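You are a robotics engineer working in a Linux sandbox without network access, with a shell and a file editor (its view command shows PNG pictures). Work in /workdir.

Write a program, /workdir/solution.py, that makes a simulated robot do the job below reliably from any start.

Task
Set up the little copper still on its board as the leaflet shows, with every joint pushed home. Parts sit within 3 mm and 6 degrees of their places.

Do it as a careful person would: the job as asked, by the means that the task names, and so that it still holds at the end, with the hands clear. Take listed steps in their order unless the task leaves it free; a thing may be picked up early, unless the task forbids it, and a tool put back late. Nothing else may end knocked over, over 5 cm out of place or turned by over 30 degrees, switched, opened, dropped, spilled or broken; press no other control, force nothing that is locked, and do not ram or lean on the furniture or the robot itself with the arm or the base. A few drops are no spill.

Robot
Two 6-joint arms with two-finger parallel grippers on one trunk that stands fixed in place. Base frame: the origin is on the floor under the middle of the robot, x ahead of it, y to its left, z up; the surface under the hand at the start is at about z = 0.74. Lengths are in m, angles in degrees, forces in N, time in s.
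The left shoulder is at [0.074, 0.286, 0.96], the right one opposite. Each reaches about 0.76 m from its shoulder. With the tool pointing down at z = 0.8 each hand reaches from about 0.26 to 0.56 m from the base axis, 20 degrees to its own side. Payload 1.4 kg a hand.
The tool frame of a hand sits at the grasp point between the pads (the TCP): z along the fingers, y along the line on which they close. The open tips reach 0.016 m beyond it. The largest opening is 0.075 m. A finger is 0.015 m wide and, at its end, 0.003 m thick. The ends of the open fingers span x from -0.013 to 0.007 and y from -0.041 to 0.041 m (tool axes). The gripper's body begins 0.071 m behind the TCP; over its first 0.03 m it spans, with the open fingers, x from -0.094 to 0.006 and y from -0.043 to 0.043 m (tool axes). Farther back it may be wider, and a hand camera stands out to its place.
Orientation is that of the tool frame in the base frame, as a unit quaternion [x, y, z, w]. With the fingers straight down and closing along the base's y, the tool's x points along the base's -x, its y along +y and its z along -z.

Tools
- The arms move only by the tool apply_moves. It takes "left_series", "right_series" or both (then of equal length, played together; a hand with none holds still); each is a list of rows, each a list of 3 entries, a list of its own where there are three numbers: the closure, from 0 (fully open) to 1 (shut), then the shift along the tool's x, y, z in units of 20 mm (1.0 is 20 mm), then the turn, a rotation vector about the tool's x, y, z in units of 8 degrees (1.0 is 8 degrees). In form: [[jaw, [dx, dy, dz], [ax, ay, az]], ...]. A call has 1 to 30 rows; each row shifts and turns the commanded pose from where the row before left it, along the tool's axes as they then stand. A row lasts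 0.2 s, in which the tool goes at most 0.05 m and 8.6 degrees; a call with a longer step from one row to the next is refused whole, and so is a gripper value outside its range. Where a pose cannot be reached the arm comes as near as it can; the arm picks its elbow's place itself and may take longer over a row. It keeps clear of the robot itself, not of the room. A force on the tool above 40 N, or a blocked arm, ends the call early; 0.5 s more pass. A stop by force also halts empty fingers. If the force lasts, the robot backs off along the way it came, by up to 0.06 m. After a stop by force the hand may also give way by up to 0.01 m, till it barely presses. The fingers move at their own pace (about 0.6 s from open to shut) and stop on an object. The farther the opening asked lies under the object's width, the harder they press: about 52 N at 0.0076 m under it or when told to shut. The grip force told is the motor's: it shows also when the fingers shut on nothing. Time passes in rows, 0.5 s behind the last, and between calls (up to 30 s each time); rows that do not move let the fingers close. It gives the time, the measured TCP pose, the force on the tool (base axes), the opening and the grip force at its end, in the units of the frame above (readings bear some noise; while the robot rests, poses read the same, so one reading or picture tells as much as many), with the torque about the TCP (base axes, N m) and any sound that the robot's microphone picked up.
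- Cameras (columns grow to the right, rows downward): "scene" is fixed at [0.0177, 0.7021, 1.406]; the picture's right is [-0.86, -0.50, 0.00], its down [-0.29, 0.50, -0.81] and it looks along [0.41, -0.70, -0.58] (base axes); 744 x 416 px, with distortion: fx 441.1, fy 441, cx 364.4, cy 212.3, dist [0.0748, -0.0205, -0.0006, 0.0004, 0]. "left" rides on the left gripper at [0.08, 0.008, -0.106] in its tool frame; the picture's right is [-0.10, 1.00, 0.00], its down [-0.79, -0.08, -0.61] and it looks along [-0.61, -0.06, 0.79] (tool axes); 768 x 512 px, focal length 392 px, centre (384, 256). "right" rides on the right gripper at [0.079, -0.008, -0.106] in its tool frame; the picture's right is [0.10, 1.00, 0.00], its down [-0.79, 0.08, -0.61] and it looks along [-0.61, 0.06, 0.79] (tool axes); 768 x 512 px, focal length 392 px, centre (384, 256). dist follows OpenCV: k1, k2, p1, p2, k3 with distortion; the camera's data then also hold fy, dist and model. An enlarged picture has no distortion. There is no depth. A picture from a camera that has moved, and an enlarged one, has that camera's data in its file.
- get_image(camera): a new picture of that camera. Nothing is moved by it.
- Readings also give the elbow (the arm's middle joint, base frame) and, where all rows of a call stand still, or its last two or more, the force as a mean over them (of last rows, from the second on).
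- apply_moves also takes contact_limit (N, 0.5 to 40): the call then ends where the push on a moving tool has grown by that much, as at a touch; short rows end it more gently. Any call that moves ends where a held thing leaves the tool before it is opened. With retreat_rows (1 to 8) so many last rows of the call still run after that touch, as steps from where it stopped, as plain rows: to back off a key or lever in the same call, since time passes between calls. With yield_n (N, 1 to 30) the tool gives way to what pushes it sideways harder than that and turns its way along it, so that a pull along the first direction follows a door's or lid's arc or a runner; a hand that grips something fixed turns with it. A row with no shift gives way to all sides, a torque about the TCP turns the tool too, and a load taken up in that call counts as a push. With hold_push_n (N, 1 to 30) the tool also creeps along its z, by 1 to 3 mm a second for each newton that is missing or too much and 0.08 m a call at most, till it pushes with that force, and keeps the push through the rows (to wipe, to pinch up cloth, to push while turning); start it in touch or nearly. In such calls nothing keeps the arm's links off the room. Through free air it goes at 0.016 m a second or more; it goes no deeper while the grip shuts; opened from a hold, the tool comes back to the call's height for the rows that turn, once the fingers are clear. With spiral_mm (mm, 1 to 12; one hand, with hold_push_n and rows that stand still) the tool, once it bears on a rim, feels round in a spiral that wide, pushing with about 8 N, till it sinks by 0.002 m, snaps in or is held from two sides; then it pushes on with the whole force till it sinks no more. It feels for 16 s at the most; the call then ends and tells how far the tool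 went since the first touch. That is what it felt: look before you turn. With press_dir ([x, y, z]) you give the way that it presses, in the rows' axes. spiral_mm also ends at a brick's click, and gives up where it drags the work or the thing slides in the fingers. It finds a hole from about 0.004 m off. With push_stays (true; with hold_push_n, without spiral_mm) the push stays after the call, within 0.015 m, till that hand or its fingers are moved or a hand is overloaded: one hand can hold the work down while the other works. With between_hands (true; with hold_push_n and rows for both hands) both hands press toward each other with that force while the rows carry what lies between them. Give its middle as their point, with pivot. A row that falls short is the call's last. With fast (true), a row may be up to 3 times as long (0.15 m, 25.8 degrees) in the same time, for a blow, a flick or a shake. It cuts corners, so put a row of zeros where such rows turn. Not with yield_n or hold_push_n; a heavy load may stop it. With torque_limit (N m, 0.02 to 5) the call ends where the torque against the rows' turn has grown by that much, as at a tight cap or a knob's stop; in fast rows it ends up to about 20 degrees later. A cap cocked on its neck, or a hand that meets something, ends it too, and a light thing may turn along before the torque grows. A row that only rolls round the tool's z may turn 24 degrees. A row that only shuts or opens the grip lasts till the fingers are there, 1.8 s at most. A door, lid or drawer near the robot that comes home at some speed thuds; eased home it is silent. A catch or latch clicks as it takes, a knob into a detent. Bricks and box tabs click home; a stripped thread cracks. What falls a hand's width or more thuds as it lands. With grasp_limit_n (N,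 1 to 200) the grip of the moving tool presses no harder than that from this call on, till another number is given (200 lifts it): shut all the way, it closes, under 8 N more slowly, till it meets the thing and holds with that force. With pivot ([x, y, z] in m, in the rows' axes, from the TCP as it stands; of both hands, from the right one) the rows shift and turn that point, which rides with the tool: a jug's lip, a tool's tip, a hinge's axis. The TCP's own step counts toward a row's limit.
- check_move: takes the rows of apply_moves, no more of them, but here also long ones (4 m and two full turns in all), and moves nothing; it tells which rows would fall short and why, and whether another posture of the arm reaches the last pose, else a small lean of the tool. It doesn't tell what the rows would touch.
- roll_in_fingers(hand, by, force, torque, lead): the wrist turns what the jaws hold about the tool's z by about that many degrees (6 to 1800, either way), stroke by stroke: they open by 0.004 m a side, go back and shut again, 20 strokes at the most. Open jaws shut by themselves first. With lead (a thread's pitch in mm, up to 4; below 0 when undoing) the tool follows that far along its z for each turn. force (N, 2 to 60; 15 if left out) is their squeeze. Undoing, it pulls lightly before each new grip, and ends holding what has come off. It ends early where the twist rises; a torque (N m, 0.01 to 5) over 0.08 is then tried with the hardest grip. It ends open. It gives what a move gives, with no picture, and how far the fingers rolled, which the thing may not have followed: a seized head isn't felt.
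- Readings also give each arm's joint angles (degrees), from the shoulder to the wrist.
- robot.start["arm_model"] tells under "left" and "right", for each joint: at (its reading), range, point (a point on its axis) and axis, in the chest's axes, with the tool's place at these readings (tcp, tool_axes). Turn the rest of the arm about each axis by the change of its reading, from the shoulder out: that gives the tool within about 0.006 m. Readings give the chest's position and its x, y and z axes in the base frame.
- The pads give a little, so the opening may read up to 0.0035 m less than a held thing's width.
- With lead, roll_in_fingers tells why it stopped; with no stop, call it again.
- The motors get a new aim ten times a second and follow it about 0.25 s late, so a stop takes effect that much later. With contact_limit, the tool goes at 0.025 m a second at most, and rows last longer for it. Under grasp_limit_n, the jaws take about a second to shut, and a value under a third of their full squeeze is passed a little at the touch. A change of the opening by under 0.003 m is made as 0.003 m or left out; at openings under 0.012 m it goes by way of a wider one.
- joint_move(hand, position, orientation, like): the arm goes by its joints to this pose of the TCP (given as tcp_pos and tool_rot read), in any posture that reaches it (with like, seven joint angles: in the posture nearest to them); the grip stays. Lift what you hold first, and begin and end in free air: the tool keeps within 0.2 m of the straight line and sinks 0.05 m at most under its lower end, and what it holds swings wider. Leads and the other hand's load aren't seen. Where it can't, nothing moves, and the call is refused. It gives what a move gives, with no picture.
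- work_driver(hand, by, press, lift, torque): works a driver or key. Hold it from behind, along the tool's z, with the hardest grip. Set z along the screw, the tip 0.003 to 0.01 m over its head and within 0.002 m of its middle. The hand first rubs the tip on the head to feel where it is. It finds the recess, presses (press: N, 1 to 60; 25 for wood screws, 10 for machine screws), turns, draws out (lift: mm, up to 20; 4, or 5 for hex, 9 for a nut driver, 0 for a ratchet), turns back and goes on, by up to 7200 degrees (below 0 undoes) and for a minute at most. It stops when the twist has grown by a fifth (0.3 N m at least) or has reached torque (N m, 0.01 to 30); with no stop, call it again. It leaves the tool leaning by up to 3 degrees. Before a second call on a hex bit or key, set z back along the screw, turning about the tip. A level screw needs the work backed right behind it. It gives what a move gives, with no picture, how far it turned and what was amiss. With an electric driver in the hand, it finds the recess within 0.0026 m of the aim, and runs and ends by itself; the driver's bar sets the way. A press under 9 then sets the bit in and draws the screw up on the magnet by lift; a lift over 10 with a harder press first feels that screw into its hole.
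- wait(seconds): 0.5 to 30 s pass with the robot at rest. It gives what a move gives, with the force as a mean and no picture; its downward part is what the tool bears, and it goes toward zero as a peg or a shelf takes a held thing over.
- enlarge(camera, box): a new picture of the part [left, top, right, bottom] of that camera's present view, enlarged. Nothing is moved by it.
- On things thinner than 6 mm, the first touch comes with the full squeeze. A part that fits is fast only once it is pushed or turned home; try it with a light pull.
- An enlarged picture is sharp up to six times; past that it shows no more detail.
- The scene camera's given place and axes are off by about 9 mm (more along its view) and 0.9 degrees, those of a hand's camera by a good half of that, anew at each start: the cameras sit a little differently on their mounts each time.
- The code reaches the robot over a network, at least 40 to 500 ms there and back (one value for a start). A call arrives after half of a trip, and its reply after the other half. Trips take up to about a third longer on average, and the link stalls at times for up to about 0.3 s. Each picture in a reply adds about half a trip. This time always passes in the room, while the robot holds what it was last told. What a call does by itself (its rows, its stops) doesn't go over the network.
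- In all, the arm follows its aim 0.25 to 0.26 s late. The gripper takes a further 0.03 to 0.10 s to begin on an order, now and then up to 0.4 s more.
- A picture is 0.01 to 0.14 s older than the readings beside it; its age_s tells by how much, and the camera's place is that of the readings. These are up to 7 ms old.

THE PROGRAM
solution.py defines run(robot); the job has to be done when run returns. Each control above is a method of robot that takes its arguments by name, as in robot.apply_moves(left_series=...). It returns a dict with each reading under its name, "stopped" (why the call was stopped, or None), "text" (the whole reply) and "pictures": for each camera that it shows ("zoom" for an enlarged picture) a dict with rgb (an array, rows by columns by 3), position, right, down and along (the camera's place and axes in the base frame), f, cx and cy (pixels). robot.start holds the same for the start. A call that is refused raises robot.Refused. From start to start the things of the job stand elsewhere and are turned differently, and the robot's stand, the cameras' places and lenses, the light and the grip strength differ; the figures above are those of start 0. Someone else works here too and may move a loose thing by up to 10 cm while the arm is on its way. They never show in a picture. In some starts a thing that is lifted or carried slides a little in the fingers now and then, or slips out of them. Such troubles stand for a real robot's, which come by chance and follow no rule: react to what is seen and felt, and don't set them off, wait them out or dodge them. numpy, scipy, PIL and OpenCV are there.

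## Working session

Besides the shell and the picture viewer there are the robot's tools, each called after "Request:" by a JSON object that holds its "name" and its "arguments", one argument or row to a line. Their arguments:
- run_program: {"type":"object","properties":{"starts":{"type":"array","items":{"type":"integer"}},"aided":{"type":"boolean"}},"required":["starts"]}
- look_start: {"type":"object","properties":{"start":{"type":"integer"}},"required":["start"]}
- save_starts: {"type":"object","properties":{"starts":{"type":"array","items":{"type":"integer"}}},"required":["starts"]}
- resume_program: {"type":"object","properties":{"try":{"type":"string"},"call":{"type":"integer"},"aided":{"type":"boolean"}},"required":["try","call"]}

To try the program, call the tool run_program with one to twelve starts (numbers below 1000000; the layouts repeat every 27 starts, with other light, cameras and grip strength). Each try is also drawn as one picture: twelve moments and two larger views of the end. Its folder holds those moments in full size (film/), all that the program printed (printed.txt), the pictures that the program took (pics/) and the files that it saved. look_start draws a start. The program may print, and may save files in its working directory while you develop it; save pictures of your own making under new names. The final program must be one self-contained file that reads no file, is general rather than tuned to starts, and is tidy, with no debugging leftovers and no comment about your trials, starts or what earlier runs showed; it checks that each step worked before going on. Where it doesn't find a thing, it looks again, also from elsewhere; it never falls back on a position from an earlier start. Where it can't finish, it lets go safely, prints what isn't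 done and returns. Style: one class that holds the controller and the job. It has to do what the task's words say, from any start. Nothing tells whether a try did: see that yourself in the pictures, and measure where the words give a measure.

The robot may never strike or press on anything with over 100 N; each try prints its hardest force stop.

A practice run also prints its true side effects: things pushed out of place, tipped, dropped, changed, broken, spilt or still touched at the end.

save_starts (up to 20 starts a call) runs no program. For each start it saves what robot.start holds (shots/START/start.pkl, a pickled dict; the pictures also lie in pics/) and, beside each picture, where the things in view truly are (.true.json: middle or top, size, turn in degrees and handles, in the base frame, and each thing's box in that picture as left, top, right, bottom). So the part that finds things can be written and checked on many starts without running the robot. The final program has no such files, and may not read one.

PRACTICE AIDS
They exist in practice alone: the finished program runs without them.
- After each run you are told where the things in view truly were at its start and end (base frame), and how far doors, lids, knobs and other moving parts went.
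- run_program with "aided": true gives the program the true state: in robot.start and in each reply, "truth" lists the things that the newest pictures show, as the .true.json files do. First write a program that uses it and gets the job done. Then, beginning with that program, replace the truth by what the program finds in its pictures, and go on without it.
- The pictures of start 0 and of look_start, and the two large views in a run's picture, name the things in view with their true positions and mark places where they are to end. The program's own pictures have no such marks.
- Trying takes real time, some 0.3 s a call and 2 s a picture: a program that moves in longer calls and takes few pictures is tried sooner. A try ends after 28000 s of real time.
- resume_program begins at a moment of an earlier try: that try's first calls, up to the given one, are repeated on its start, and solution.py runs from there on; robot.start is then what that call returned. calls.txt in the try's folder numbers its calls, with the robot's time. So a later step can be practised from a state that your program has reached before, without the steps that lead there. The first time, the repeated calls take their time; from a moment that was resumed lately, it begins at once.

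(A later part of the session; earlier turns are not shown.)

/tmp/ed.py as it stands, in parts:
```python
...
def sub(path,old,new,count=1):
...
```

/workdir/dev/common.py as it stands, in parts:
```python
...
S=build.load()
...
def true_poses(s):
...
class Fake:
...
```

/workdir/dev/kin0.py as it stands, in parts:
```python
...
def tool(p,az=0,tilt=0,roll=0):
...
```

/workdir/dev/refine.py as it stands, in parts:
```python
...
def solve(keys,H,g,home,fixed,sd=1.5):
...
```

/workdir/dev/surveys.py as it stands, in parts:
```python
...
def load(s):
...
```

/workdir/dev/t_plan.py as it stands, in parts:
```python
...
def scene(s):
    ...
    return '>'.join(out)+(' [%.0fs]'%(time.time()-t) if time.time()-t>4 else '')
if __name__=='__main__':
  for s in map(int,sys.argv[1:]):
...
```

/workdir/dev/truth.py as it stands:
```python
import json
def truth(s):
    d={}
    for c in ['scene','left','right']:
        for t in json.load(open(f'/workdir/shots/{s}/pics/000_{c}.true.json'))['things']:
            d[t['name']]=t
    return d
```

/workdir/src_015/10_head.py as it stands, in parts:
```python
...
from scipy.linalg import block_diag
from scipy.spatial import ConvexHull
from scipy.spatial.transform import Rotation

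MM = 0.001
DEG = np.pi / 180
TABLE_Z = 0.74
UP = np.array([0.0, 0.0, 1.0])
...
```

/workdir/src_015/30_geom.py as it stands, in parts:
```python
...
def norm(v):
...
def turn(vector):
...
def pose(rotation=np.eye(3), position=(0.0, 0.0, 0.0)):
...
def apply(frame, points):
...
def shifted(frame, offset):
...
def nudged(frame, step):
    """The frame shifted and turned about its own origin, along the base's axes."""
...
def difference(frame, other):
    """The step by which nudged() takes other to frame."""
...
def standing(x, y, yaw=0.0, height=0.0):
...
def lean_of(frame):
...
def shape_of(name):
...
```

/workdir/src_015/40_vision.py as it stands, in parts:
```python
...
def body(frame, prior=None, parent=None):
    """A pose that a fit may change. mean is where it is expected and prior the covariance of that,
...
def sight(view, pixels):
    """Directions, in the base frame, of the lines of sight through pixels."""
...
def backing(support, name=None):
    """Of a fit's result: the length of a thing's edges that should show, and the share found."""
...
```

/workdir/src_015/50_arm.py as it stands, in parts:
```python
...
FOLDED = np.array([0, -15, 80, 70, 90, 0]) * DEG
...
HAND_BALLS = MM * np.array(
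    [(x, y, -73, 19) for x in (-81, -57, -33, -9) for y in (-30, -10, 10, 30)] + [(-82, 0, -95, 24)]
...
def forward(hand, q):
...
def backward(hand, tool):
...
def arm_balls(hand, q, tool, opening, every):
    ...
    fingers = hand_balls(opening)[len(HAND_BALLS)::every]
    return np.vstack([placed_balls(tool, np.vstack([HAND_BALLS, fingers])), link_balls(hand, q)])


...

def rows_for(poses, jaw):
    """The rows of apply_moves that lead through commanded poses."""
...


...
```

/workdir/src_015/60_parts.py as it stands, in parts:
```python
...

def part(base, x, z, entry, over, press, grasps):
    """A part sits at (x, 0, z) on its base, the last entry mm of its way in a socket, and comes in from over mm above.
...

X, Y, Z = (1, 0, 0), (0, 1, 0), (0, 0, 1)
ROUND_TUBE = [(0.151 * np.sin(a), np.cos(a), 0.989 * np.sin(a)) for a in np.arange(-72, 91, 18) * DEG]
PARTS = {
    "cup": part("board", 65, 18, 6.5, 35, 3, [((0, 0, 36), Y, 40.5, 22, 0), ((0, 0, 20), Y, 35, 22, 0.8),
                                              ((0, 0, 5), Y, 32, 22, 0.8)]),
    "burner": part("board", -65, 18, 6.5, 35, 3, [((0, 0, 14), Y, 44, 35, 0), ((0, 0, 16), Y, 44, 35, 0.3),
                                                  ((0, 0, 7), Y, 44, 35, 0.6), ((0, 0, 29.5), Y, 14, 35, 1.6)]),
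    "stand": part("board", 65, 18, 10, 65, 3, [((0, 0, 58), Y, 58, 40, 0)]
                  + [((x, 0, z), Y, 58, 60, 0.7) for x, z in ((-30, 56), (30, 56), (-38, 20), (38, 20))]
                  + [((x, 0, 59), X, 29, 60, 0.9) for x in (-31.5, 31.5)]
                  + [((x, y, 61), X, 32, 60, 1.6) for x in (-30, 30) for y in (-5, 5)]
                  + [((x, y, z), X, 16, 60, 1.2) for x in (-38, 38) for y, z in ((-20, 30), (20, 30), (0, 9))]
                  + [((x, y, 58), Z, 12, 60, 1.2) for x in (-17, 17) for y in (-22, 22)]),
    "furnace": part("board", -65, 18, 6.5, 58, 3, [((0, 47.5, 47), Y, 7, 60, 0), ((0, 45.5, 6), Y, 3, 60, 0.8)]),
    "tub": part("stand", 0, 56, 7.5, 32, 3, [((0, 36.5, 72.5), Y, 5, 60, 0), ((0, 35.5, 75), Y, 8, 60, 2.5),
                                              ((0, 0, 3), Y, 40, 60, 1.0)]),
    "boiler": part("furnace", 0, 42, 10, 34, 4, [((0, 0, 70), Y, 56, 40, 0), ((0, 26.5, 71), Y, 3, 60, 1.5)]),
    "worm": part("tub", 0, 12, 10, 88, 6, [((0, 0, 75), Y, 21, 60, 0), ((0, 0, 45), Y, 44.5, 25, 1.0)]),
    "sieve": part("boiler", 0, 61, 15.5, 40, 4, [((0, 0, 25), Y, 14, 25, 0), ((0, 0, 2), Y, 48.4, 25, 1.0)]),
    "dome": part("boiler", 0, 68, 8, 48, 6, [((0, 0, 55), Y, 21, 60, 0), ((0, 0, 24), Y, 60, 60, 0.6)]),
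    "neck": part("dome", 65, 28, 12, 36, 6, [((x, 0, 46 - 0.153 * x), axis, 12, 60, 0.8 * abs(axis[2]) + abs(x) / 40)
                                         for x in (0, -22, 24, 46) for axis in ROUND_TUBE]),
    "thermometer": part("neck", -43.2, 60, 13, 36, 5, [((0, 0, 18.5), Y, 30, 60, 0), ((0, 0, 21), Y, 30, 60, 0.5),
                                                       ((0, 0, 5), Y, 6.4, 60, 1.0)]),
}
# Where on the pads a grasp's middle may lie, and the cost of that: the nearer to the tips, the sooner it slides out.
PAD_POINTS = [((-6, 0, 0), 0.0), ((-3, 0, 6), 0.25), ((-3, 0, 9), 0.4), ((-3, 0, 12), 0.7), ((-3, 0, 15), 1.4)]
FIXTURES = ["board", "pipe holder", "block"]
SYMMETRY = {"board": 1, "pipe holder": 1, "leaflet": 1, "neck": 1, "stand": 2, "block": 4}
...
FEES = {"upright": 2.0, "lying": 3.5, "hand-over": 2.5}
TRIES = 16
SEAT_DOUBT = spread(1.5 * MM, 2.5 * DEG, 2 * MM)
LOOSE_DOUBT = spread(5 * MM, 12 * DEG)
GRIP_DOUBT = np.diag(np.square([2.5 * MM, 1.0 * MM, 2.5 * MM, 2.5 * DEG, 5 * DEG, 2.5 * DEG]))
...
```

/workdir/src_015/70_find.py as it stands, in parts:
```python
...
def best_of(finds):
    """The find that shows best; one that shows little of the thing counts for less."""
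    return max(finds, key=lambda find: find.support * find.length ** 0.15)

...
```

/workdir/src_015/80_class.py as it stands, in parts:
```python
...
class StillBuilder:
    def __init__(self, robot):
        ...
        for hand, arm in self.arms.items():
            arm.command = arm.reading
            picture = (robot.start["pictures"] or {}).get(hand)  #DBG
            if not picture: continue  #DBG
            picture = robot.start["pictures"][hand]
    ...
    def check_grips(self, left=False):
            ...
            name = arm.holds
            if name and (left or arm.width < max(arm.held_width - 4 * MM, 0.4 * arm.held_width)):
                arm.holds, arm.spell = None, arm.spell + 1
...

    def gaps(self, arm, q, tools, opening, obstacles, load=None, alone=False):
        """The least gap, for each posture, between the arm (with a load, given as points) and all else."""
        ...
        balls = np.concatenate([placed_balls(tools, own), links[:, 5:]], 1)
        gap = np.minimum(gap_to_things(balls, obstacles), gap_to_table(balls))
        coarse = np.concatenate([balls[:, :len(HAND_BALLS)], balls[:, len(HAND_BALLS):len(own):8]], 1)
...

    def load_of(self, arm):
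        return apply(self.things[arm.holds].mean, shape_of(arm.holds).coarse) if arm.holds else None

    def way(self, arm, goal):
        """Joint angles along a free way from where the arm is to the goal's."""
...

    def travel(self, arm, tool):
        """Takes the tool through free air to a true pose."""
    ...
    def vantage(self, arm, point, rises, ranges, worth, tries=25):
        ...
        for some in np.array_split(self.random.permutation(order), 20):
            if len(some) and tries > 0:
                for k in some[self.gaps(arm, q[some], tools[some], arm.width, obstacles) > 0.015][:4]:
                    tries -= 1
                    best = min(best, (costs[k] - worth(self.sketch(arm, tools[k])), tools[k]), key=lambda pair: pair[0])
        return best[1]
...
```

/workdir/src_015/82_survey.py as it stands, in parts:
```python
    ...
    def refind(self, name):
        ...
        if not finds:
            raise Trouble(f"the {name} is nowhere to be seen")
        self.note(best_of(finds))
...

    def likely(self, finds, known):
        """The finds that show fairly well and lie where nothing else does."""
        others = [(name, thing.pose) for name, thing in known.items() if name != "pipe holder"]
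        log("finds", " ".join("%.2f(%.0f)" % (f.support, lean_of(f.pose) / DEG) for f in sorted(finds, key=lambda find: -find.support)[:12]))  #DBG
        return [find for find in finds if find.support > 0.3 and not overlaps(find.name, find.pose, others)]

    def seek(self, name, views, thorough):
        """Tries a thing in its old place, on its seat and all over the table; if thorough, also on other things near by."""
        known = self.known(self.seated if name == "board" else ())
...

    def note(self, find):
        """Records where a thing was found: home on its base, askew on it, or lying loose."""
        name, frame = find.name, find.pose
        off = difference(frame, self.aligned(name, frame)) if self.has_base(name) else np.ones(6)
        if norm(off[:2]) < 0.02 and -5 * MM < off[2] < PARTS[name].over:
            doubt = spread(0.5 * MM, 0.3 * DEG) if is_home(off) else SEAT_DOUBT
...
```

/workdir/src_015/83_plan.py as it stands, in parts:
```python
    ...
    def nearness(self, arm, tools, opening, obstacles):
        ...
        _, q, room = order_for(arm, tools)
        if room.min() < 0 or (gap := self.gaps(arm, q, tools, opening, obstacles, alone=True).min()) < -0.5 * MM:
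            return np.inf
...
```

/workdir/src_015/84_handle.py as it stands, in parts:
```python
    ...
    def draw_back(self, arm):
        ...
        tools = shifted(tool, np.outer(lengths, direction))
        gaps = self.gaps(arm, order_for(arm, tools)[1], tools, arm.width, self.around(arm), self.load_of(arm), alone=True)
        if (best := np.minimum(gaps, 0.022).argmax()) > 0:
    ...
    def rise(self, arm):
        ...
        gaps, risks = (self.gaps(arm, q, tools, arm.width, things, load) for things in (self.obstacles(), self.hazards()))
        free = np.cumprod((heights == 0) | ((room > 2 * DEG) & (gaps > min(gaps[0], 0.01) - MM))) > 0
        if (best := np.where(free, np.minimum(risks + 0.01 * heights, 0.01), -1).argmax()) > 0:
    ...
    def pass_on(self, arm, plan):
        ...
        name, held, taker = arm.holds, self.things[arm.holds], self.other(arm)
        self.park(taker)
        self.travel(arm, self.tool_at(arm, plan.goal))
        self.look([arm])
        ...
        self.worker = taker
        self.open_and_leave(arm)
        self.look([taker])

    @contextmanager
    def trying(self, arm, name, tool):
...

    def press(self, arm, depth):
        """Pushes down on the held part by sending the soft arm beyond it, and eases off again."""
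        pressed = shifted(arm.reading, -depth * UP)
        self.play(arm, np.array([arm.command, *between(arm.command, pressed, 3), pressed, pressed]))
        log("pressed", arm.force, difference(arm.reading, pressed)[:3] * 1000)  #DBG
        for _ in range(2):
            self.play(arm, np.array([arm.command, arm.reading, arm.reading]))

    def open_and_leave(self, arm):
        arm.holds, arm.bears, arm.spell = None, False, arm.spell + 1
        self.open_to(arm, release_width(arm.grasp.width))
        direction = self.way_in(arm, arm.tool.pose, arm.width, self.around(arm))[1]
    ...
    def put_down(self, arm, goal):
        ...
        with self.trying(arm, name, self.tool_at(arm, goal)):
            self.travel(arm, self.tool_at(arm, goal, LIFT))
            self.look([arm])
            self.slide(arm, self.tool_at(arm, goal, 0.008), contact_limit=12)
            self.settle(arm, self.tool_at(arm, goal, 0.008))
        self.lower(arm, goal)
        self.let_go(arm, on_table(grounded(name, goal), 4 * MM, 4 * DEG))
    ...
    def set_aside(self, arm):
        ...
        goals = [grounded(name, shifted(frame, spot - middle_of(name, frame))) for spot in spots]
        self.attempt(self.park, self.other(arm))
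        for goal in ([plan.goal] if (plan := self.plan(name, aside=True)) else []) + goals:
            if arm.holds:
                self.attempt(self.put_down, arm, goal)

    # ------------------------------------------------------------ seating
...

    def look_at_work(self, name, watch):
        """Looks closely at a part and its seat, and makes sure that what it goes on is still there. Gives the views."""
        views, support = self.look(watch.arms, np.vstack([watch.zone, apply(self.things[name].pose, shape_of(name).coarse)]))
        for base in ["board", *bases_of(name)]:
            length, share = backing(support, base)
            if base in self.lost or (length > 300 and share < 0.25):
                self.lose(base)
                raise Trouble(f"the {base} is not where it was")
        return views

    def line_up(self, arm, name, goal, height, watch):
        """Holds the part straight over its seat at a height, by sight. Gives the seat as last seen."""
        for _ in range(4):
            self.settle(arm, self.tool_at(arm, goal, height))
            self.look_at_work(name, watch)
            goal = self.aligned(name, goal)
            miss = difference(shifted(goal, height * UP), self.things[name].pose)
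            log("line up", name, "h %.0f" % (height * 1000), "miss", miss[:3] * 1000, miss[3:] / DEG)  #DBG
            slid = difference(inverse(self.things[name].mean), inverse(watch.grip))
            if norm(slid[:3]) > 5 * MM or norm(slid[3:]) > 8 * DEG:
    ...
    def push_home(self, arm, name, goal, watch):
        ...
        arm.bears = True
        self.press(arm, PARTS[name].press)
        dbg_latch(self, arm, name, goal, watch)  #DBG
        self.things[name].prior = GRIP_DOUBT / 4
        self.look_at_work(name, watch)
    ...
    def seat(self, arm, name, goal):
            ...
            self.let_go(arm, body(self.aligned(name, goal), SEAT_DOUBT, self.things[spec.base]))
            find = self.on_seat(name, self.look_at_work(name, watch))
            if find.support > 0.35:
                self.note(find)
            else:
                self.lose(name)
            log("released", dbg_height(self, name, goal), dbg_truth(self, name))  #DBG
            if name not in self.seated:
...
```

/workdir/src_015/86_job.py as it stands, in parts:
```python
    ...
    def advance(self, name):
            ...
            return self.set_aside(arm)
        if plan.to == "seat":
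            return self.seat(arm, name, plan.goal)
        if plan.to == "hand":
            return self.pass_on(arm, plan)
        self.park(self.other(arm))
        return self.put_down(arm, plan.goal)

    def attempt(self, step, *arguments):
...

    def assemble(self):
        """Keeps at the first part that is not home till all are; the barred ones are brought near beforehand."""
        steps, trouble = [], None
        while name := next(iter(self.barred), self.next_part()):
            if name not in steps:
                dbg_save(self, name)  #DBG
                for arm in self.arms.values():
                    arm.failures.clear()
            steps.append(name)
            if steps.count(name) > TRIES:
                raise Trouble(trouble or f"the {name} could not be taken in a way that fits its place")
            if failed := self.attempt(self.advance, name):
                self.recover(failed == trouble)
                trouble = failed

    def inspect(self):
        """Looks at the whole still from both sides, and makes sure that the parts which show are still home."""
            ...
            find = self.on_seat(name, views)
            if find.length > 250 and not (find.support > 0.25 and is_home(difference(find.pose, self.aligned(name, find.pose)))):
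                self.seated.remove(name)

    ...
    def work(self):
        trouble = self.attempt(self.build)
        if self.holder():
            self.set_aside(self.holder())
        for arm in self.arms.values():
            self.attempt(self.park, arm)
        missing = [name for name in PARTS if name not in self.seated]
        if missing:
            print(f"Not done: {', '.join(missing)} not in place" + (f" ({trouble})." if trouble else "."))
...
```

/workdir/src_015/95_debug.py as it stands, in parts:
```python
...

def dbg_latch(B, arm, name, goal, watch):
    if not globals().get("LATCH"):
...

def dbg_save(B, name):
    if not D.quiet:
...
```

```bash
cd /workdir/dev; python3 t_plan.py 6 12 16 2>&1 | grep -v later; cat > /tmp/a.py <<'EOF'
import sys;sys.path.insert(0,'/workdir/dev')
from t_plan import *
B=scene(12)
keep={'board':B.things['board']}
for n in S.PARTS:
    line=[]
    for d in (0.64,0.66,0.68,0.69,0.70,0.71,0.72,0.73,0.74):
        B.things=dict(keep);B.bulk=B.bulk[:1]
        B.things[n]=S.on_table(S.standing(0.06+d,0.3,0.5,0.006*(n=='neck')))
        line.append('%.1f'%B.grasp_cost(n))
    print(n,line)
EOF
python3 /tmp/a.py; python3 - <<'EOF'
import sys;sys.path.insert(0,'/workdir/dev')
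from truth import truth
for s,n in ((6,'thermometer'),(6,'thermometer holder'),(6,'leaflet'),(6,'still board'),(12,'spirit burner'),(16,'tub stand'),(16,'leaflet')):
    t=truth(s)[n];print(s,n,t['centre'],t['foot_top_z'],t['yaw'],t['tilt'])
EOF
```

```text
6 barred [] 12s; cup r0.3; burn l1.5 [5s]; stan l1.1; furn l0.6; tub r0.8; boil l1.1; worm l1.1; siev l0.6; dome l1.2; neck r1.0 [16s]; ther r4.8
12 barred [] 5s; cup r0.3; burn l3.3; stan r0.6; furn r0.6 [5s]; tub r1.2; boil l1.3; worm l1.4; siev l0.5; dome l1.4; neck rH6.2(19) [6s]; ther r0.8
16 barred ['stand'] 7s; stan rT5.8(0); cup r0.3; burn l1.5 [7s]; stan r1.2; furn l0.6; tub r0.9; boil l1.1; worm r1.2; siev l0.5; dome l1.3; neck rH6.7(13) [5s]; ther r0.7
cup ['0.2', '0.2', '0.4', '0.5', '0.9', '1.7', '2.1', '3.0', 'inf']
burner ['1.1', '1.1', '1.2', '1.6', '2.7', 'inf', 'inf', 'inf', 'inf']
stand ['0.4', '0.5', '0.6', '1.0', '1.3', '1.5', '2.1', '3.2', '5.5']
furnace ['0.6', '0.7', '0.8', '1.1', '1.8', 'inf', 'inf', 'inf', 'inf']
tub ['0.9', '3.2', '3.3', '3.3', '3.6', '3.8', '4.1', '4.9', 'inf']
boiler ['1.1', '1.2', '1.2', '1.3', '1.3', '1.3', '1.4', '1.4', '1.6']
worm ['1.0', '1.1', '1.1', '1.1', '1.1', '1.1', '1.1', '1.2', '1.5']
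sieve ['0.5', '0.5', '0.7', '1.2', '1.4', '2.0', '3.7', 'inf', 'inf']
dome ['1.1', '1.1', '1.3', '1.8', '1.9', '1.9', '2.0', '2.1', '2.6']
neck ['0.6', '0.9', '1.0', '1.1', '1.3', '1.7', '2.3', '3.6', '4.0']
thermometer ['0.6', '0.6', '0.8', '1.3', '2.5', '3.3', '4.7', 'inf', 'inf']
6 thermometer [0.741, -0.068, 0.752] [0.74, 0.764] -163.0 0
6 thermometer holder [0.38, -0.275, 0.749] [0.74, 0.758] -90.0 0Traceback (most recent call last):
  File "<stdin>", line 4, in <module>
KeyError: 'leaflet'
```

```bash
cd /workdir/dev; cat >> common.py <<'EOF'
def state(run,name):
    import sys;sys.modules.setdefault('solution',S)
    S.D.quiet=True;B=S.StillBuilder(Fake(0));st,S.D.truth,_,_=pickle.load(open(f'/workdir/runs/{run}/state_{name}.pkl','rb'));vars(B).update(st);return B
EOF
cat > /tmp/a.py <<'EOF'
import sys;sys.path.insert(0,'/workdir/dev')
from common import *
B=state('015_start12','burner')
T=true_poses(12)
for n in B.things:
    if n in T and n!='cup': print(n,(B.things[n].pose[:3,3]-T[n][:3,3])*1000,T[n][:2,3])
a=B.arms['left'];q=np.array([-7,80,20,20,90,0])*S.DEG
print('err',S.pose_error(a,q)*np.repeat((1000,57.3),3),S.forward('left',q)[0][:3,3])
f=B.things['burner'].pose.copy()
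for dx in (0,-.004,-.008,-.012,-.016,-.02):
    B.things['burner'].pose=S.shifted(f,(dx,0,0));print(dx,B.grasp_cost('burner'))
print([(n,f[:2,3]) for n,f in B.bulk])
EOF
python3 /tmp/a.py
```

```text
board [ 2.52 -3.48  0.17] [ 0.52 -0.05]
thermometer [ 2.26  1.29 -0.18] [ 0.32 -0.02]
stand [-0.77 -6.83 -0.31] [ 0.66 -0.24]
pipe holder [-2.28 -2.65  0.22] [ 0.47 -0.28]
tub [ 6.03 -3.51 -0.27] [0.54 0.09]
block [-5.29 -2.1   0.09] [ 0.38 -0.38]
worm [-3.71 -0.53 -0.11] [ 0.3 -0.3]
furnace [6.88 2.8  0.62] [0.31 0.16]
boiler [10.58 -2.63 -0.13] [0.56 0.29]
sieve [ 6.93  0.01 -0.01] [0.44 0.13]
dome [10.92  1.96 -0.06] [0.37 0.35]
neck [-2.33 -2.27  0.37] [ 0.47 -0.28]
burner [13.16 -6.73 -0.1 ] [0.74 0.39]
err [ 2.65 -6.27 15.33 -1.51 -4.22 -0.9 ] [0.77 0.39 0.86]
0 inf
-0.004 14.294177
-0.008 4.649256
-0.012 3.3877096
-0.016 2.7701836
-0.02 2.4192138
[('platform', array([0., 0.])), ('leaflet', array([0.78, 0.08])), ('bottles', array([ 0.82, -0.57]))]
```

```bash
cd /workdir/dev; cat > t_stiff.py <<'EOF'
from common import *
import re
def jac(hand,q):
    T=S.forward(hand,q)[0]
    return np.array([S.difference(S.forward(hand,q+1e-5*e)[0],T)/1e-5 for e in np.eye(6)]).T
X=[];Y=[]
for run in sorted(glob.glob('../runs/015*')):
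    tape,start,pics=pickle.load(open(run+'/tape.pkl','rb'))
    name=None;hand=None;prev=''
    for l in open(run+'/log.txt'):
        m=re.search(r'\] plan (\w+) (\w+)',l)
        if m: name,hand=m[1],m[2]
        m=re.match(r'\[(\d+) \d+s\] pressed \[(.*?)\] \[(.*?)\]',l)
        if m:
            i=int(m[1])-1;a,b=tape[i-1][2],tape[i][2]
            if a.get(hand+'_tcp_pos') is None: continue
            P=lambda r:S.pose(S.Rotation.from_quat(r[hand+'_tool_rot']).as_matrix(),r[hand+'_tcp_pos'])
            d=np.array(m[3].split(),float)/1000
            cmd=S.pose(P(a)[:3,:3],P(b)[:3,3]-d)
            q=np.delete(b[hand+'_joint angles'],2)*S.DEG;J=jac(hand,q)
            dq=np.linalg.solve(J,S.difference(P(b),cmd))
            F=np.r_[np.array(m[2].split(),float),b[hand+'_moment']]
            X.append(dq);Y.append(J.T@F)
X=np.array(X);Y=np.array(Y);print(len(X))
for j in range(6):
    k=X[:,j]@Y[:,j]/(X[:,j]@X[:,j]);print(j,'K %.1f'%k,'corr %.2f'%np.corrcoef(X[:,j],Y[:,j])[0,1],'dq rms %.2f deg'%(X[:,j].std()/S.DEG),'res %.3f'%(Y[:,j]-k*X[:,j]).std())
print([k for k in tape[i][2] if k.startswith('left')])
EOF
python3 t_stiff.py
```

```text
94
0 K 169.5 corr 0.49 dq rms 0.10 deg res 0.500
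1 K 385.7 corr 0.83 dq rms 0.38 deg res 1.523
2 K 183.6 corr 0.47 dq rms 0.40 deg res 1.541
3 K 6.5 corr 0.44 dq rms 0.83 deg res 0.478
4 K 13.6 corr 0.83 dq rms 0.68 deg res 0.108
5 K 3.2 corr 0.14 dq rms 0.11 deg res 0.053
['left_tcp_pos', 'left_tool_rot', 'left_contact_force', 'left_mean force', 'left_moment', 'left_gripper_width', 'left_gripper_force', 'left_joint angles', 'left_elbow', "left joints allow a turn about the tool's z of"]
```

```bash
cd /workdir/dev; cat ed.py; cat > /tmp/e.py <<'EOF'
import sys;sys.path.insert(0,'/workdir/dev')
from ed import *
C='80_class.py'
sub('10_head.py',"from scipy.spatial import ConvexHull\n","from scipy.sparse.csgraph import dijkstra\nfrom scipy.spatial import ConvexHull\n")
sub(C,"arm.width < max(arm.held_width - 4 * MM, 0.4 * arm.held_width)","arm.width < min(0.4 * arm.held_width, 2.5 * MM)")
sub(C,"""            arm.command = arm.reading
            self.slide(arm, tool)
""","""            arm.command = arm.reading
            self.slide(arm, tool, **({"contact_limit": 15} if norm(miss[:3]) > 5 * MM else {}))
""")
between(C,"    def gaps(self","    def load_of",'''    def gaps(self, arm, q, tools, opening, obstacles, load=None):
        """The least gap, for each posture, between the arm (with a load, given as points) and the things or itself."""
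        own = hand_balls(opening)
        if load is not None:
            own = np.vstack([own, np.pad(load, ((0, 0), (0, 1)))])
        own, links = placed_balls(tools, own), link_balls(arm.hand, q)
        balls = np.concatenate([own, links[:, 5:]], 1)
        coarse = np.concatenate([own[:, :len(HAND_BALLS)], own[:, len(HAND_BALLS)::8]], 1)
        return np.min([gap_to_things(balls, obstacles), gap_to_table(balls), gap_between(coarse, links[:, :6]) - 5 * MM], 0)

    def gaps_to_other(self, arm, q, tools):
        """The least gap, for each posture, between the two arms with what they hold, less a margin."""
        other, balls = self.other(arm), []
        for one, angles, frames in ((arm, q, tools), (other, other.q[None], other.tool.pose[None])):
            balls.append(arm_balls(one.hand, angles, frames, one.width, 8))
            if one.holds:
                load = np.pad(self.load_of(one)[::6], ((0, 0), (0, 1)))
                balls[-1] = np.concatenate([balls[-1], placed_balls(frames, load)], 1)
        return gap_between(*balls) - 8 * MM

''')
between(C,"    def way(self","    def travel(",'''    def clearance(self, arm, ends):
        """A test of postures for a way between two ends, near which the gaps may be as small as they are there.

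        Gives None if the second end is not free.
        """
        load, groups = self.load_of(arm), [things for things in (self.obstacles(), self.hazards()) if things]

        def measure(q, tools):
            return np.array([self.gaps_to_other(arm, q, tools)] + [self.gaps(arm, q, tools, arm.width, things, load) for things in groups])

        def test(q):
            tools = true_tool(arm, q)
            wanted = (at_ends[:, None] - 2 * MM + 0.15 * norm(tools[:, None, :3, 3] - tips[:, :3, 3])).min(-1)
            return (measure(q, tools) >= np.minimum(wanted, 0.018)).all(0)

        tips = true_tool(arm, ends)
        at_ends = measure(ends, tips)
        return test if at_ends[:2, 1].min() > -3 * MM else None

    def way(self, arm, goal):
        """Joint angles along a free way from where the arm is to the goal's, or None.

        An empty hand keeps above the parts if it can, and a part is carried low.
        """
        ends, load = np.array([arm.q, goal]), self.load_of(arm)
        if (test := self.clearance(arm, ends)) is None:
            return None
        tips = true_tool(arm, ends)
        lowest = [min(apply(tip, points)[:, 2].min() for points in (finger_points(), load) if points is not None) for tip in tips]
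        wished = np.clip(TABLE_Z + (CARRY if arm.holds else CRUISE) - np.array(lowest), 0, norm(tips[1, :2, 3] - tips[0, :2, 3]))
        lifts = [sorted({0, low, low / 2, low + 0.04, low + 0.1, low + 0.16}) for low in wished]
        for pair in sorted(((a, b) for a in lifts[0] for b in lifts[1]),
                           key=lambda pair: sum(pair) + 9 * np.clip(wished - pair, 0, None).sum()):
            vias = displaced(arm.hand, ends, np.outer(pair, UP))
            q = through([arm.q, *vias, goal])
            if reachable(arm.hand, vias).all() and test(q[::5]).all() and test(q).all():
                return q
        offsets = self.random.uniform((-0.14, -0.14, -0.03), 0.14, (2, 80, 3)) * self.random.uniform(0.3, 1, (2, 80, 1))
        middles = (ends.sum(0) + FOLDED) / 3 + self.random.normal(0, (0.5, 0.35, 0.3, 0.3, 0.2, 0.4), (80, 6))
        nodes = np.vstack([*displaced(arm.hand, ends[:, None], offsets), middles])
        nodes = nodes[reachable(arm.hand, nodes)]
        return shortest_way(np.vstack([ends, nodes[test(nodes)]]), test)

''')
sub(C,"""some[self.gaps(arm, q[some], tools[some], arm.width, obstacles) > 0.015][:4]:""","""some[gaps > 0.015][:4]:""")
sub(C,"""            if len(some) and tries > 0:
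""","""            if len(some) and tries > 0:
                gaps = np.minimum(self.gaps(arm, q[some], tools[some], arm.width, obstacles),
                                  self.gaps_to_other(arm, q[some], tools[some]) - 0.01)
""")
A='50_arm.py'
sub(A,"""    return np.vstack([placed_balls(tool, np.vstack([HAND_BALLS, fingers])), link_balls(hand, q)])""","""    return np.concatenate([placed_balls(tool, np.vstack([HAND_BALLS, fingers])), link_balls(hand, q)], -2)""")
sub(A,"def rows_for(",'''def reachable(hand, q):
    again, room = backward(hand, forward(hand, q)[0])
    return (room > 0) & (norm(again - q) < DEG)


def displaced(hand, q, offsets):
    """The postures that have the tool shifted by offsets; where that is out of reach, only the shoulder lifts."""
    moved, room = backward(hand, shifted(forward(hand, q)[0], offsets))
    return np.where(room[..., None] > 2 * DEG, moved, q - 2.2 * offsets[..., 2:] * np.eye(6)[1])


def through(postures):
    """Closely spaced postures on the straight legs through some."""
    legs = [np.linspace(a, b, 2 + int((abs(b - a).max() + norm(b[:3] - a[:3])) / (3 * DEG)))[1:]
            for a, b in zip(postures, postures[1:])]
    return np.vstack([postures[0], *legs])


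def shortest_way(nodes, test):
    """Postures that pass the test along a short way over some of the nodes, from the first to the second, or None."""
    lengths = norm((nodes[:, None] - nodes) * (1, 1, 1, 0.5, 0.5, 0.3))
    lengths, passed = lengths + lengths ** 2 + 0.05, set()
    for _ in range(400):
        reach, before = dijkstra(lengths, indices=1, return_predecessors=True)
        if np.isinf(reach[0]):
            break
        path = [0]
        while path[-1] != 1:
            path.append(before[path[-1]])
        for a, b in zip(path, path[1:]):
            if (a, b) not in passed and not test(through(nodes[[a, b]])[1:]).all():
                lengths[a, b] = lengths[b, a] = 0
                break
            passed.add((a, b))
        else:
            return through(nodes[path])
    return None


def rows_for(''')
P='83_plan.py'
sub(P,"obstacles, alone=True)","obstacles)")
H='84_handle.py'
sub(H,", self.load_of(arm), alone=True)",", self.load_of(arm))")
sub(H,"""        free = np.cumprod(""","""        gaps = np.minimum(gaps, self.gaps_to_other(arm, q, tools))
        free = np.cumprod(""")
between(H,"    def press(","    def open_and_leave",'''    def press(self, arm, depth):
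        """Pushes the held part down, in steps that take back what the soft arm yields sideways, and eases off again."""
        rest = arm.command = arm.reading
        for _ in range(round(depth / (1.5 * MM))):
            deeper = nudged(arm.command, difference(rest, arm.reading) * (1, 1, 0, 1, 1, 1) - np.r_[1.5 * MM * UP, 0, 0, 0])
            self.play(arm, np.array([arm.command, deeper, deeper]))
        log("pressed", arm.force, difference(arm.reading, rest) * np.repeat((1000, 1 / DEG), 3))  #DBG
        for _ in range(2):
            self.play(arm, np.array([arm.command, arm.reading, arm.reading]))

''')
sub(H,"""            self.slide(arm, self.tool_at(arm, goal, 0.008), contact_limit=12)
            self.settle(arm, self.tool_at(arm, goal, 0.008))
""","""            self.travel(arm, self.tool_at(arm, goal, LIFT))
""")
sub(H,"        dbg_latch(self, arm, name, goal, watch)  #DBG\n","")
sub(H,"""        self.open_and_leave(arm)
        self.look([taker])
""","""        self.open_and_leave(arm)
        self.look([taker])
        self.park(arm)
""")
between('95_debug.py',"def dbg_latch","def dbg_save","")
EOF
python3 /tmp/e.py; grep -n "alone" ../src/*.py
```

```text
import sys
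def sub(path,old,new,count=1):
    p='/workdir/src/'+path;s=open(p).read()
    assert s.count(old)>=1,(path,old)
    assert count!=1 or s.count(old)==1,('many',path,old)
    open(p,'w').write(s.replace(old,new))
def between(path,a,b,new):
    p='/workdir/src/'+path;s=open(p).read()
    i=s.index(a);j=s.index(b,i+1) if b else len(s)
    open(p,'w').write(s[:i]+new+s[j:])
../src/50_arm.py:122:    """What the pictures alone told of a fitted tool's error."""
```

```bash
cd /workdir/dev; cat > /tmp/e.py <<'EOF'
import sys,re;sys.path.insert(0,'/workdir/dev')
from ed import *
H='84_handle.py';J='86_job.py';V='82_survey.py';C='80_class.py';P='60_parts.py'
sub(H,"def press(self, arm, depth):","def press(self, arm):")
sub(H,"""        rest = arm.command = arm.reading
        for _ in range(round(depth / (1.5 * MM))):""","""        rest = arm.reading
        for _ in range(3):""")
sub(H,"self.press(arm, PARTS[name].press)","self.press(arm)")
between(P,"def part(","X, Y, Z =",'''def part(base, x, z, entry, over, grasps):
    """A part sits at (x, 0, z) on its base, the last entry mm of its way in a socket, and comes in from over mm above.

    Grasps are (middle, closing direction, width, force, cost); those off the diameter serve at the end of the reach.
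    """
    return Rec(base=base, seat=pose(position=(x * MM, 0, z * MM)), entry=entry * MM, over=over * MM, grasps=grasps)


''')
between(P,"PARTS = {","# Where on the pads",'''PARTS = {
    "cup": part("board", 65, 18, 6.5, 35, [((0, 0, 36), Y, 40.5, 22, 0), ((0, 0, 20), Y, 35, 22, 0.8),
                                           ((0, 0, 5), Y, 32, 22, 0.8), ((7, 0, 39), Y, 38, 22, 3.0)]),
    "burner": part("board", -65, 18, 6.5, 35, [((0, 0, 14), Y, 44, 35, 0), ((0, 0, 16), Y, 44, 35, 0.3),
                                               ((0, 0, 7), Y, 44, 35, 0.6), ((0, 0, 29.5), Y, 14, 35, 1.6),
                                               ((5, 0, 17), Y, 43, 35, 2.0), ((9, 0, 17), Y, 40.5, 35, 3.0)]),
    "stand": part("board", 65, 18, 10, 65, [((0, 0, 58), Y, 58, 40, 0)]
                  + [((x, 0, z), Y, 58, 60, 0.7) for x, z in ((-30, 56), (30, 56), (-38, 20), (38, 20))]
                  + [((x, 0, 59), X, 29, 60, 0.9) for x in (-31.5, 31.5)]
                  + [((x, y, 61), X, 32, 60, 1.6) for x in (-30, 30) for y in (-5, 5)]
                  + [((x, y, z), X, 16, 60, 1.2) for x in (-38, 38) for y, z in ((-20, 30), (20, 30), (0, 9))]
                  + [((x, y, 58), Z, 12, 60, 1.2) for x in (-17, 17) for y in (-22, 22)]),
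    "furnace": part("board", -65, 18, 6.5, 58, [((0, 47.5, 47), Y, 7, 60, 0), ((0, 45.5, 6), Y, 3, 60, 0.8)]),
    "tub": part("stand", 0, 56, 7.5, 32, [((0, 36.5, 72.5), Y, 5, 60, 0), ((0, 35.5, 75), Y, 8, 60, 2.5),
                                          ((0, 0, 3), Y, 40, 60, 1.0)]),
    "boiler": part("furnace", 0, 42, 10, 34, [((0, 0, 70), Y, 56, 40, 0), ((0, 26.5, 71), Y, 3, 60, 1.5)]),
    "worm": part("tub", 0, 12, 10, 88, [((0, 0, 75), Y, 21, 60, 0), ((0, 0, 45), Y, 44.5, 25, 1.0)]),
    "sieve": part("boiler", 0, 61, 15.5, 40, [((0, 0, 25), Y, 14, 25, 0), ((0, 0, 2), Y, 48.4, 25, 1.0),
                                              ((2, 0, 30), Y, 13.5, 25, 2.5)]),
    "dome": part("boiler", 0, 68, 8, 48, [((0, 0, 55), Y, 21, 60, 0), ((0, 0, 24), Y, 60, 60, 0.6)]),
    "neck": part("dome", 65, 28, 12, 36, [((x, 0, 46 - 0.153 * x), axis, 12, 60, 0.8 * abs(axis[2]) + abs(x) / 40)
                                          for x in (0, -22, 24, 46) for axis in ROUND_TUBE]),
    "thermometer": part("neck", -43.2, 60, 13, 36, [((0, 0, 18.5), Y, 30, 60, 0), ((0, 0, 21), Y, 30, 60, 0.5),
                                                    ((0, 0, 5), Y, 6.4, 60, 1.0), ((6, 0, 22), Y, 27.5, 60, 3.0)]),
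}
''')
# a base that shows badly is first sought on its seat
between(H,"    def look_at_work(","    def line_up(",'''    def look_at_work(self, name, watch):
        """Looks closely at a part and its seat, and makes sure that what it goes on is still there. Gives the views."""
        views, support = self.look(watch.arms, np.vstack([watch.zone, apply(self.things[name].pose, shape_of(name).coarse)]))
        for base in bases_of(name):
            length, share = backing(support, base)
            if base in PARTS and length > 300 and share < 0.4:
                self.confirm(base, views)
            if base not in self.seated + ["board"] or "board" in self.lost:
                raise Trouble(f"the {base} is not where it was")
        return views

    def confirm(self, name, views):
        """Measures anew how a part sits on its base. If it does not show there, it counts as lost."""
        find = self.on_seat(name, views)
        self.lose(name)
        if find.support > 0.3:
            self.note(find)

''')
sub(H,"""            find = self.on_seat(name, self.look_at_work(name, watch))
            if find.support > 0.35:
                self.note(find)
            else:
                self.lose(name)
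""","""            self.confirm(name, self.look_at_work(name, watch))
""")
between(V,"    def likely(","    def seek(",'''    def likely(self, finds, known):
        """The finds that show fairly well and lie on their seats or where nothing else does."""
        others = [(name, thing.pose) for name, thing in known.items() if name != "pipe holder"]
        log("finds", " ".join("%.2f(%.0f)" % (f.support, lean_of(f.pose) / DEG) for f in sorted(finds, key=lambda find: -find.support)[:12]))  #DBG
        return [find for find in finds if find.support > 0.3
                and (norm(self.off_seat(find)[:3]) < 5 * MM or not overlaps(find.name, find.pose, others))]

''')
sub(V,"""    def note(self, find):""",'''    def off_seat(self, find):
        """The step from a part's seat to where it was found; a long one if the seat is not there yet."""
        return difference(find.pose, self.aligned(find.name, find.pose)) if self.has_base(find.name) else np.ones(6)

    def note(self, find):''')
sub(V,"""        name, frame = find.name, find.pose
        off = difference(frame, self.aligned(name, frame)) if self.has_base(name) else np.ones(6)
""","""        name, frame, off = find.name, find.pose, self.off_seat(find)
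""")
sub('70_find.py','''    """The find that shows best; one that shows little of the thing counts for less."""
    return max(finds, key=lambda find: find.support * find.length ** 0.15)''','''    """The find that shows best; one that shows little of the thing counts for less, an upright one for more."""
    return max(finds, key=lambda find: (find.support + 0.03 * (find.pose[2, 2] > 0.99)) * find.length ** 0.15)''')
sub(J,"""            if find.length > 250 and not (find.support > 0.25 and is_home(difference(find.pose, self.aligned(name, find.pose)))):
""","""            if find.length > 600 and (find.support < 0.2 or (find.support > 0.5 and not is_home(self.off_seat(find) / 1.2))):
""")
between(J,"    def assemble(","    def inspect(",'''    def assemble(self):
        """Keeps at the first part that is not home till all are; the barred ones are brought near beforehand."""
        steps, troubles = [], [None]
        while name := next(iter(self.barred), self.next_part()):
            if name not in steps:
                dbg_save(self, name)  #DBG
                for arm in self.arms.values():
                    arm.failures.clear()
            steps.append(name)
            if steps.count(name) > TRIES or troubles.count(NOT_SEEN.format(name)) > 1:
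                raise Trouble(troubles[-1] or f"the {name} could not be taken in a way that fits its place")
            if trouble := self.attempt(self.advance, name):
                self.recover(trouble == troubles[-1])
                troubles.append(trouble)

''')
sub(V,"""Trouble(f"the {name} is nowhere to be seen")""","Trouble(NOT_SEEN.format(name))")
sub(P,"TRIES = 16\n",'TRIES = 16\nNOT_SEEN = "the {} is nowhere to be seen"\n')
sub(J,"""        if plan.to == "seat":
            return self.seat(arm, name, plan.goal)
        if plan.to == "hand":
            return self.pass_on(arm, plan)
        self.park(self.other(arm))
        return self.put_down(arm, plan.goal)
""","""        self.attempt(self.park, self.other(arm))
        if plan.to == "seat":
            return self.seat(arm, name, plan.goal)
        return self.pass_on(arm, plan) if plan.to == "hand" else self.put_down(arm, plan.goal)
""")
sub(H,"""        self.park(taker)
""","")
sub(H,"""        self.look([taker])
        self.park(arm)
""","""        self.look([taker])
""")
sub(J,"""        if self.holder():
            self.set_aside(self.holder())
""","""        if self.holder():
            self.set_aside(self.holder())
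        if arm := self.holder():
            self.attempt(self.lower, arm, standing(0, 0))
            self.attempt(self.open_and_leave, arm)
""")
EOF
python3 /tmp/e.py; cat > dry.py <<'EOF'
"""Dry run: perfect arms, perfect sight. Tests plans and ways."""
from common import *
from t_plan import scene
class Dry:
    class Refused(Exception): pass
    def __init__(s,B):
        s.B=B;s.tool={h:a.reading.copy() for h,a in B.arms.items()};s.width={h:a.width for h,a in B.arms.items()};s.low=(1,None);s.holding={};s.rows=0
    def reply(s):
        r=dict(stopped=None,text='',pictures={},t=s.rows*0.2)
        for h in s.tool:
            q,room=S.backward(h,s.tool[h])
            r.update({h+'_tcp_pos':s.tool[h][:3,3],h+'_tool_rot':S.Rotation.from_matrix(s.tool[h][:3,:3]).as_quat(),h+'_joint angles':np.insert(q/S.DEG,2,0),h+'_gripper_width':s.width[h],h+'_contact_force':[0,0,0]})
        return r
    def wait(s,**a): return s.reply()
    def apply_moves(s,**a):
        for h in s.tool:
            for jaw,d,t in a.get(h+'_series',[]):
                s.rows+=1
                new=s.tool[h]@S.pose(S.turn(np.array(t)*8*S.DEG),np.array(d)*0.02)
                if S.backward(h,new)[1]<-1*S.DEG: S.log('TROUBLE OUT OF REACH',h,S.backward(h,new)[0]/S.DEG)
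                s.tool[h]=new;s.width[h]=max((1-jaw)*0.075,s.holding.get(h,0)*(jaw==1))
        return s.reply()
class DryBuilder(S.StillBuilder):
    def look(self,arms,focus=None): return [],{}
    def confirm(self,name,views): self.lose(name);self.note(S.Rec(name=name,pose=self.things[name].pose))
    def refind(self,name): self.lost.discard(name)
    def grip(self,arm,name,grasp):
        self.robot.holding[arm.hand]=grasp.width;super().grip(arm,name,grasp)
    def open_and_leave(self,arm): self.robot.holding.pop(arm.hand);super().open_and_leave(arm)
    def press(self,arm): pass
    def lower(self,arm,goal): self.slide(arm,S.shifted(arm.tool.pose,-self.height_over(arm,goal)*S.UP))
    def watch(self,arm,name,goal): return super().watch(arm,name,goal) if WATCH else S.Rec(arms=[arm],zone=goal[None,:3,3],grip=self.things[name].mean)
WATCH='w' in sys.argv
def dry(B,only=None):
    B.__class__=DryBuilder;B.robot=Dry(B);lines=[];t=time.time()
    S.log=lambda *a:lines.append('<'+' '.join(str(x) for x in a[1:])+'>') if str(a[0]).startswith('TROUBLE') else None
    S.dbg_plan=lambda B,name,best:None if B.holder() and best.to=='seat' and best.cost<4 else lines.append('%s %s%s%.1f'%(name[:4],best.arm.hand[0],{'seat':'','table':'T','hand':'H'}[best.to],best.cost)) if best.to!='seat' or best.cost>3 else None
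    old=S.shortest_way
    def sw(n,test):
        t=time.time();r=old(n,test);lines.append('prm%s%.0fs'%('!' if r is None else '',time.time()-t));return r
    S.shortest_way=sw
    if only:
        for n in S.PARTS:
            if n==only: break
            B.things[n]=S.body(B.seat_of(n),S.SEAT_DOUBT,B.things[S.PARTS[n].base]);B.seated.append(n)
        B.next_part=lambda:None if only in B.seated else only
    else: B.barred=B.barred_parts()
    r=B.attempt(B.assemble);S.shortest_way=old
    return ('FAIL ' if r else 'ok ')+'%.0fs '%(time.time()-t)+'; '.join(lines)
if __name__=='__main__':
    for s in [int(a) for a in sys.argv[1:] if a.isdigit()]:
        B=scene(s)
        if len(B.things)<14: print(s,'lacks',[n for n in [*S.PARTS,*S.FIXTURES] if n not in B.things]);continue
        print(s,dry(B)[:900],flush=True)
EOF
(OMP_NUM_THREADS=1 python3 dry.py w 0 1 2 3 4 5 6 7 8 9 > /tmp/d1.txt 2>&1 &  OMP_NUM_THREADS=1 timeout 560 python3 dry.py w 11 12 13 14 15 16 17 18 19 10 > /tmp/d2.txt 2>&1; cat /tmp/d1.txt /tmp/d2.txt)
```

```text
0 ok 66s prm0s
1 ok 41s 
2 ok 52s neck rH7.3; neck rH7.0; prm0s
3 ok 47s prm0s; prm0s; prm0s
4 ok 39s 
5 ok 48s 
6 ok 37s ther r4.8
7 ok 44s 
8 ok 43s 
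9 ok 37s neck l3.2
11 ok 74s neck rH10.2; neck rH7.5
12 ok 47s burn l3.3; neck rH6.5; neck rH5.9
13 ok 44s 
14 ok 48s 
15 ok 39s 
16 ok 54s stan rT5.8; stan rT4.7; neck rH6.6; neck rH5.9
17 ok 45s neck r5.2; prm0s
18 ok 40s 
19 ok 46s neck r7.7; neck r4.6; prm0s
10 ok 39s neck r3.7; prm0s
```

```bash
cd /workdir; python3 dev/build.py; rm -rf src_017; cp -r src src_017; cat > dev/sum.sh <<'EOF'
#!/bin/bash
# sum.sh run [width]: troubles and notable events of all starts of a run
for d in /workdir/runs/$1_*; do echo "== $(basename $d) $(tail -1 $d/log.txt | cut -c1-60)"
grep -E "TROUBLE|REFOUND|Traceback|Error|passed its limit|blocked|out of reach|heard| plan \w+ \w+ (hand|table)" $d/log.txt | sed -E 's/ +/ /g; s/\[ /[/g; s/call apply_moves//; s/stopped: stopped in //; s/ grasp \[.*goal/ goal/; s/out of reach, approached as far as the arm can//' | cut -c1-${2:-150} | head -${3:-14}; done
EOF
chmod +x dev/sum.sh
```

```text
(no output)
```

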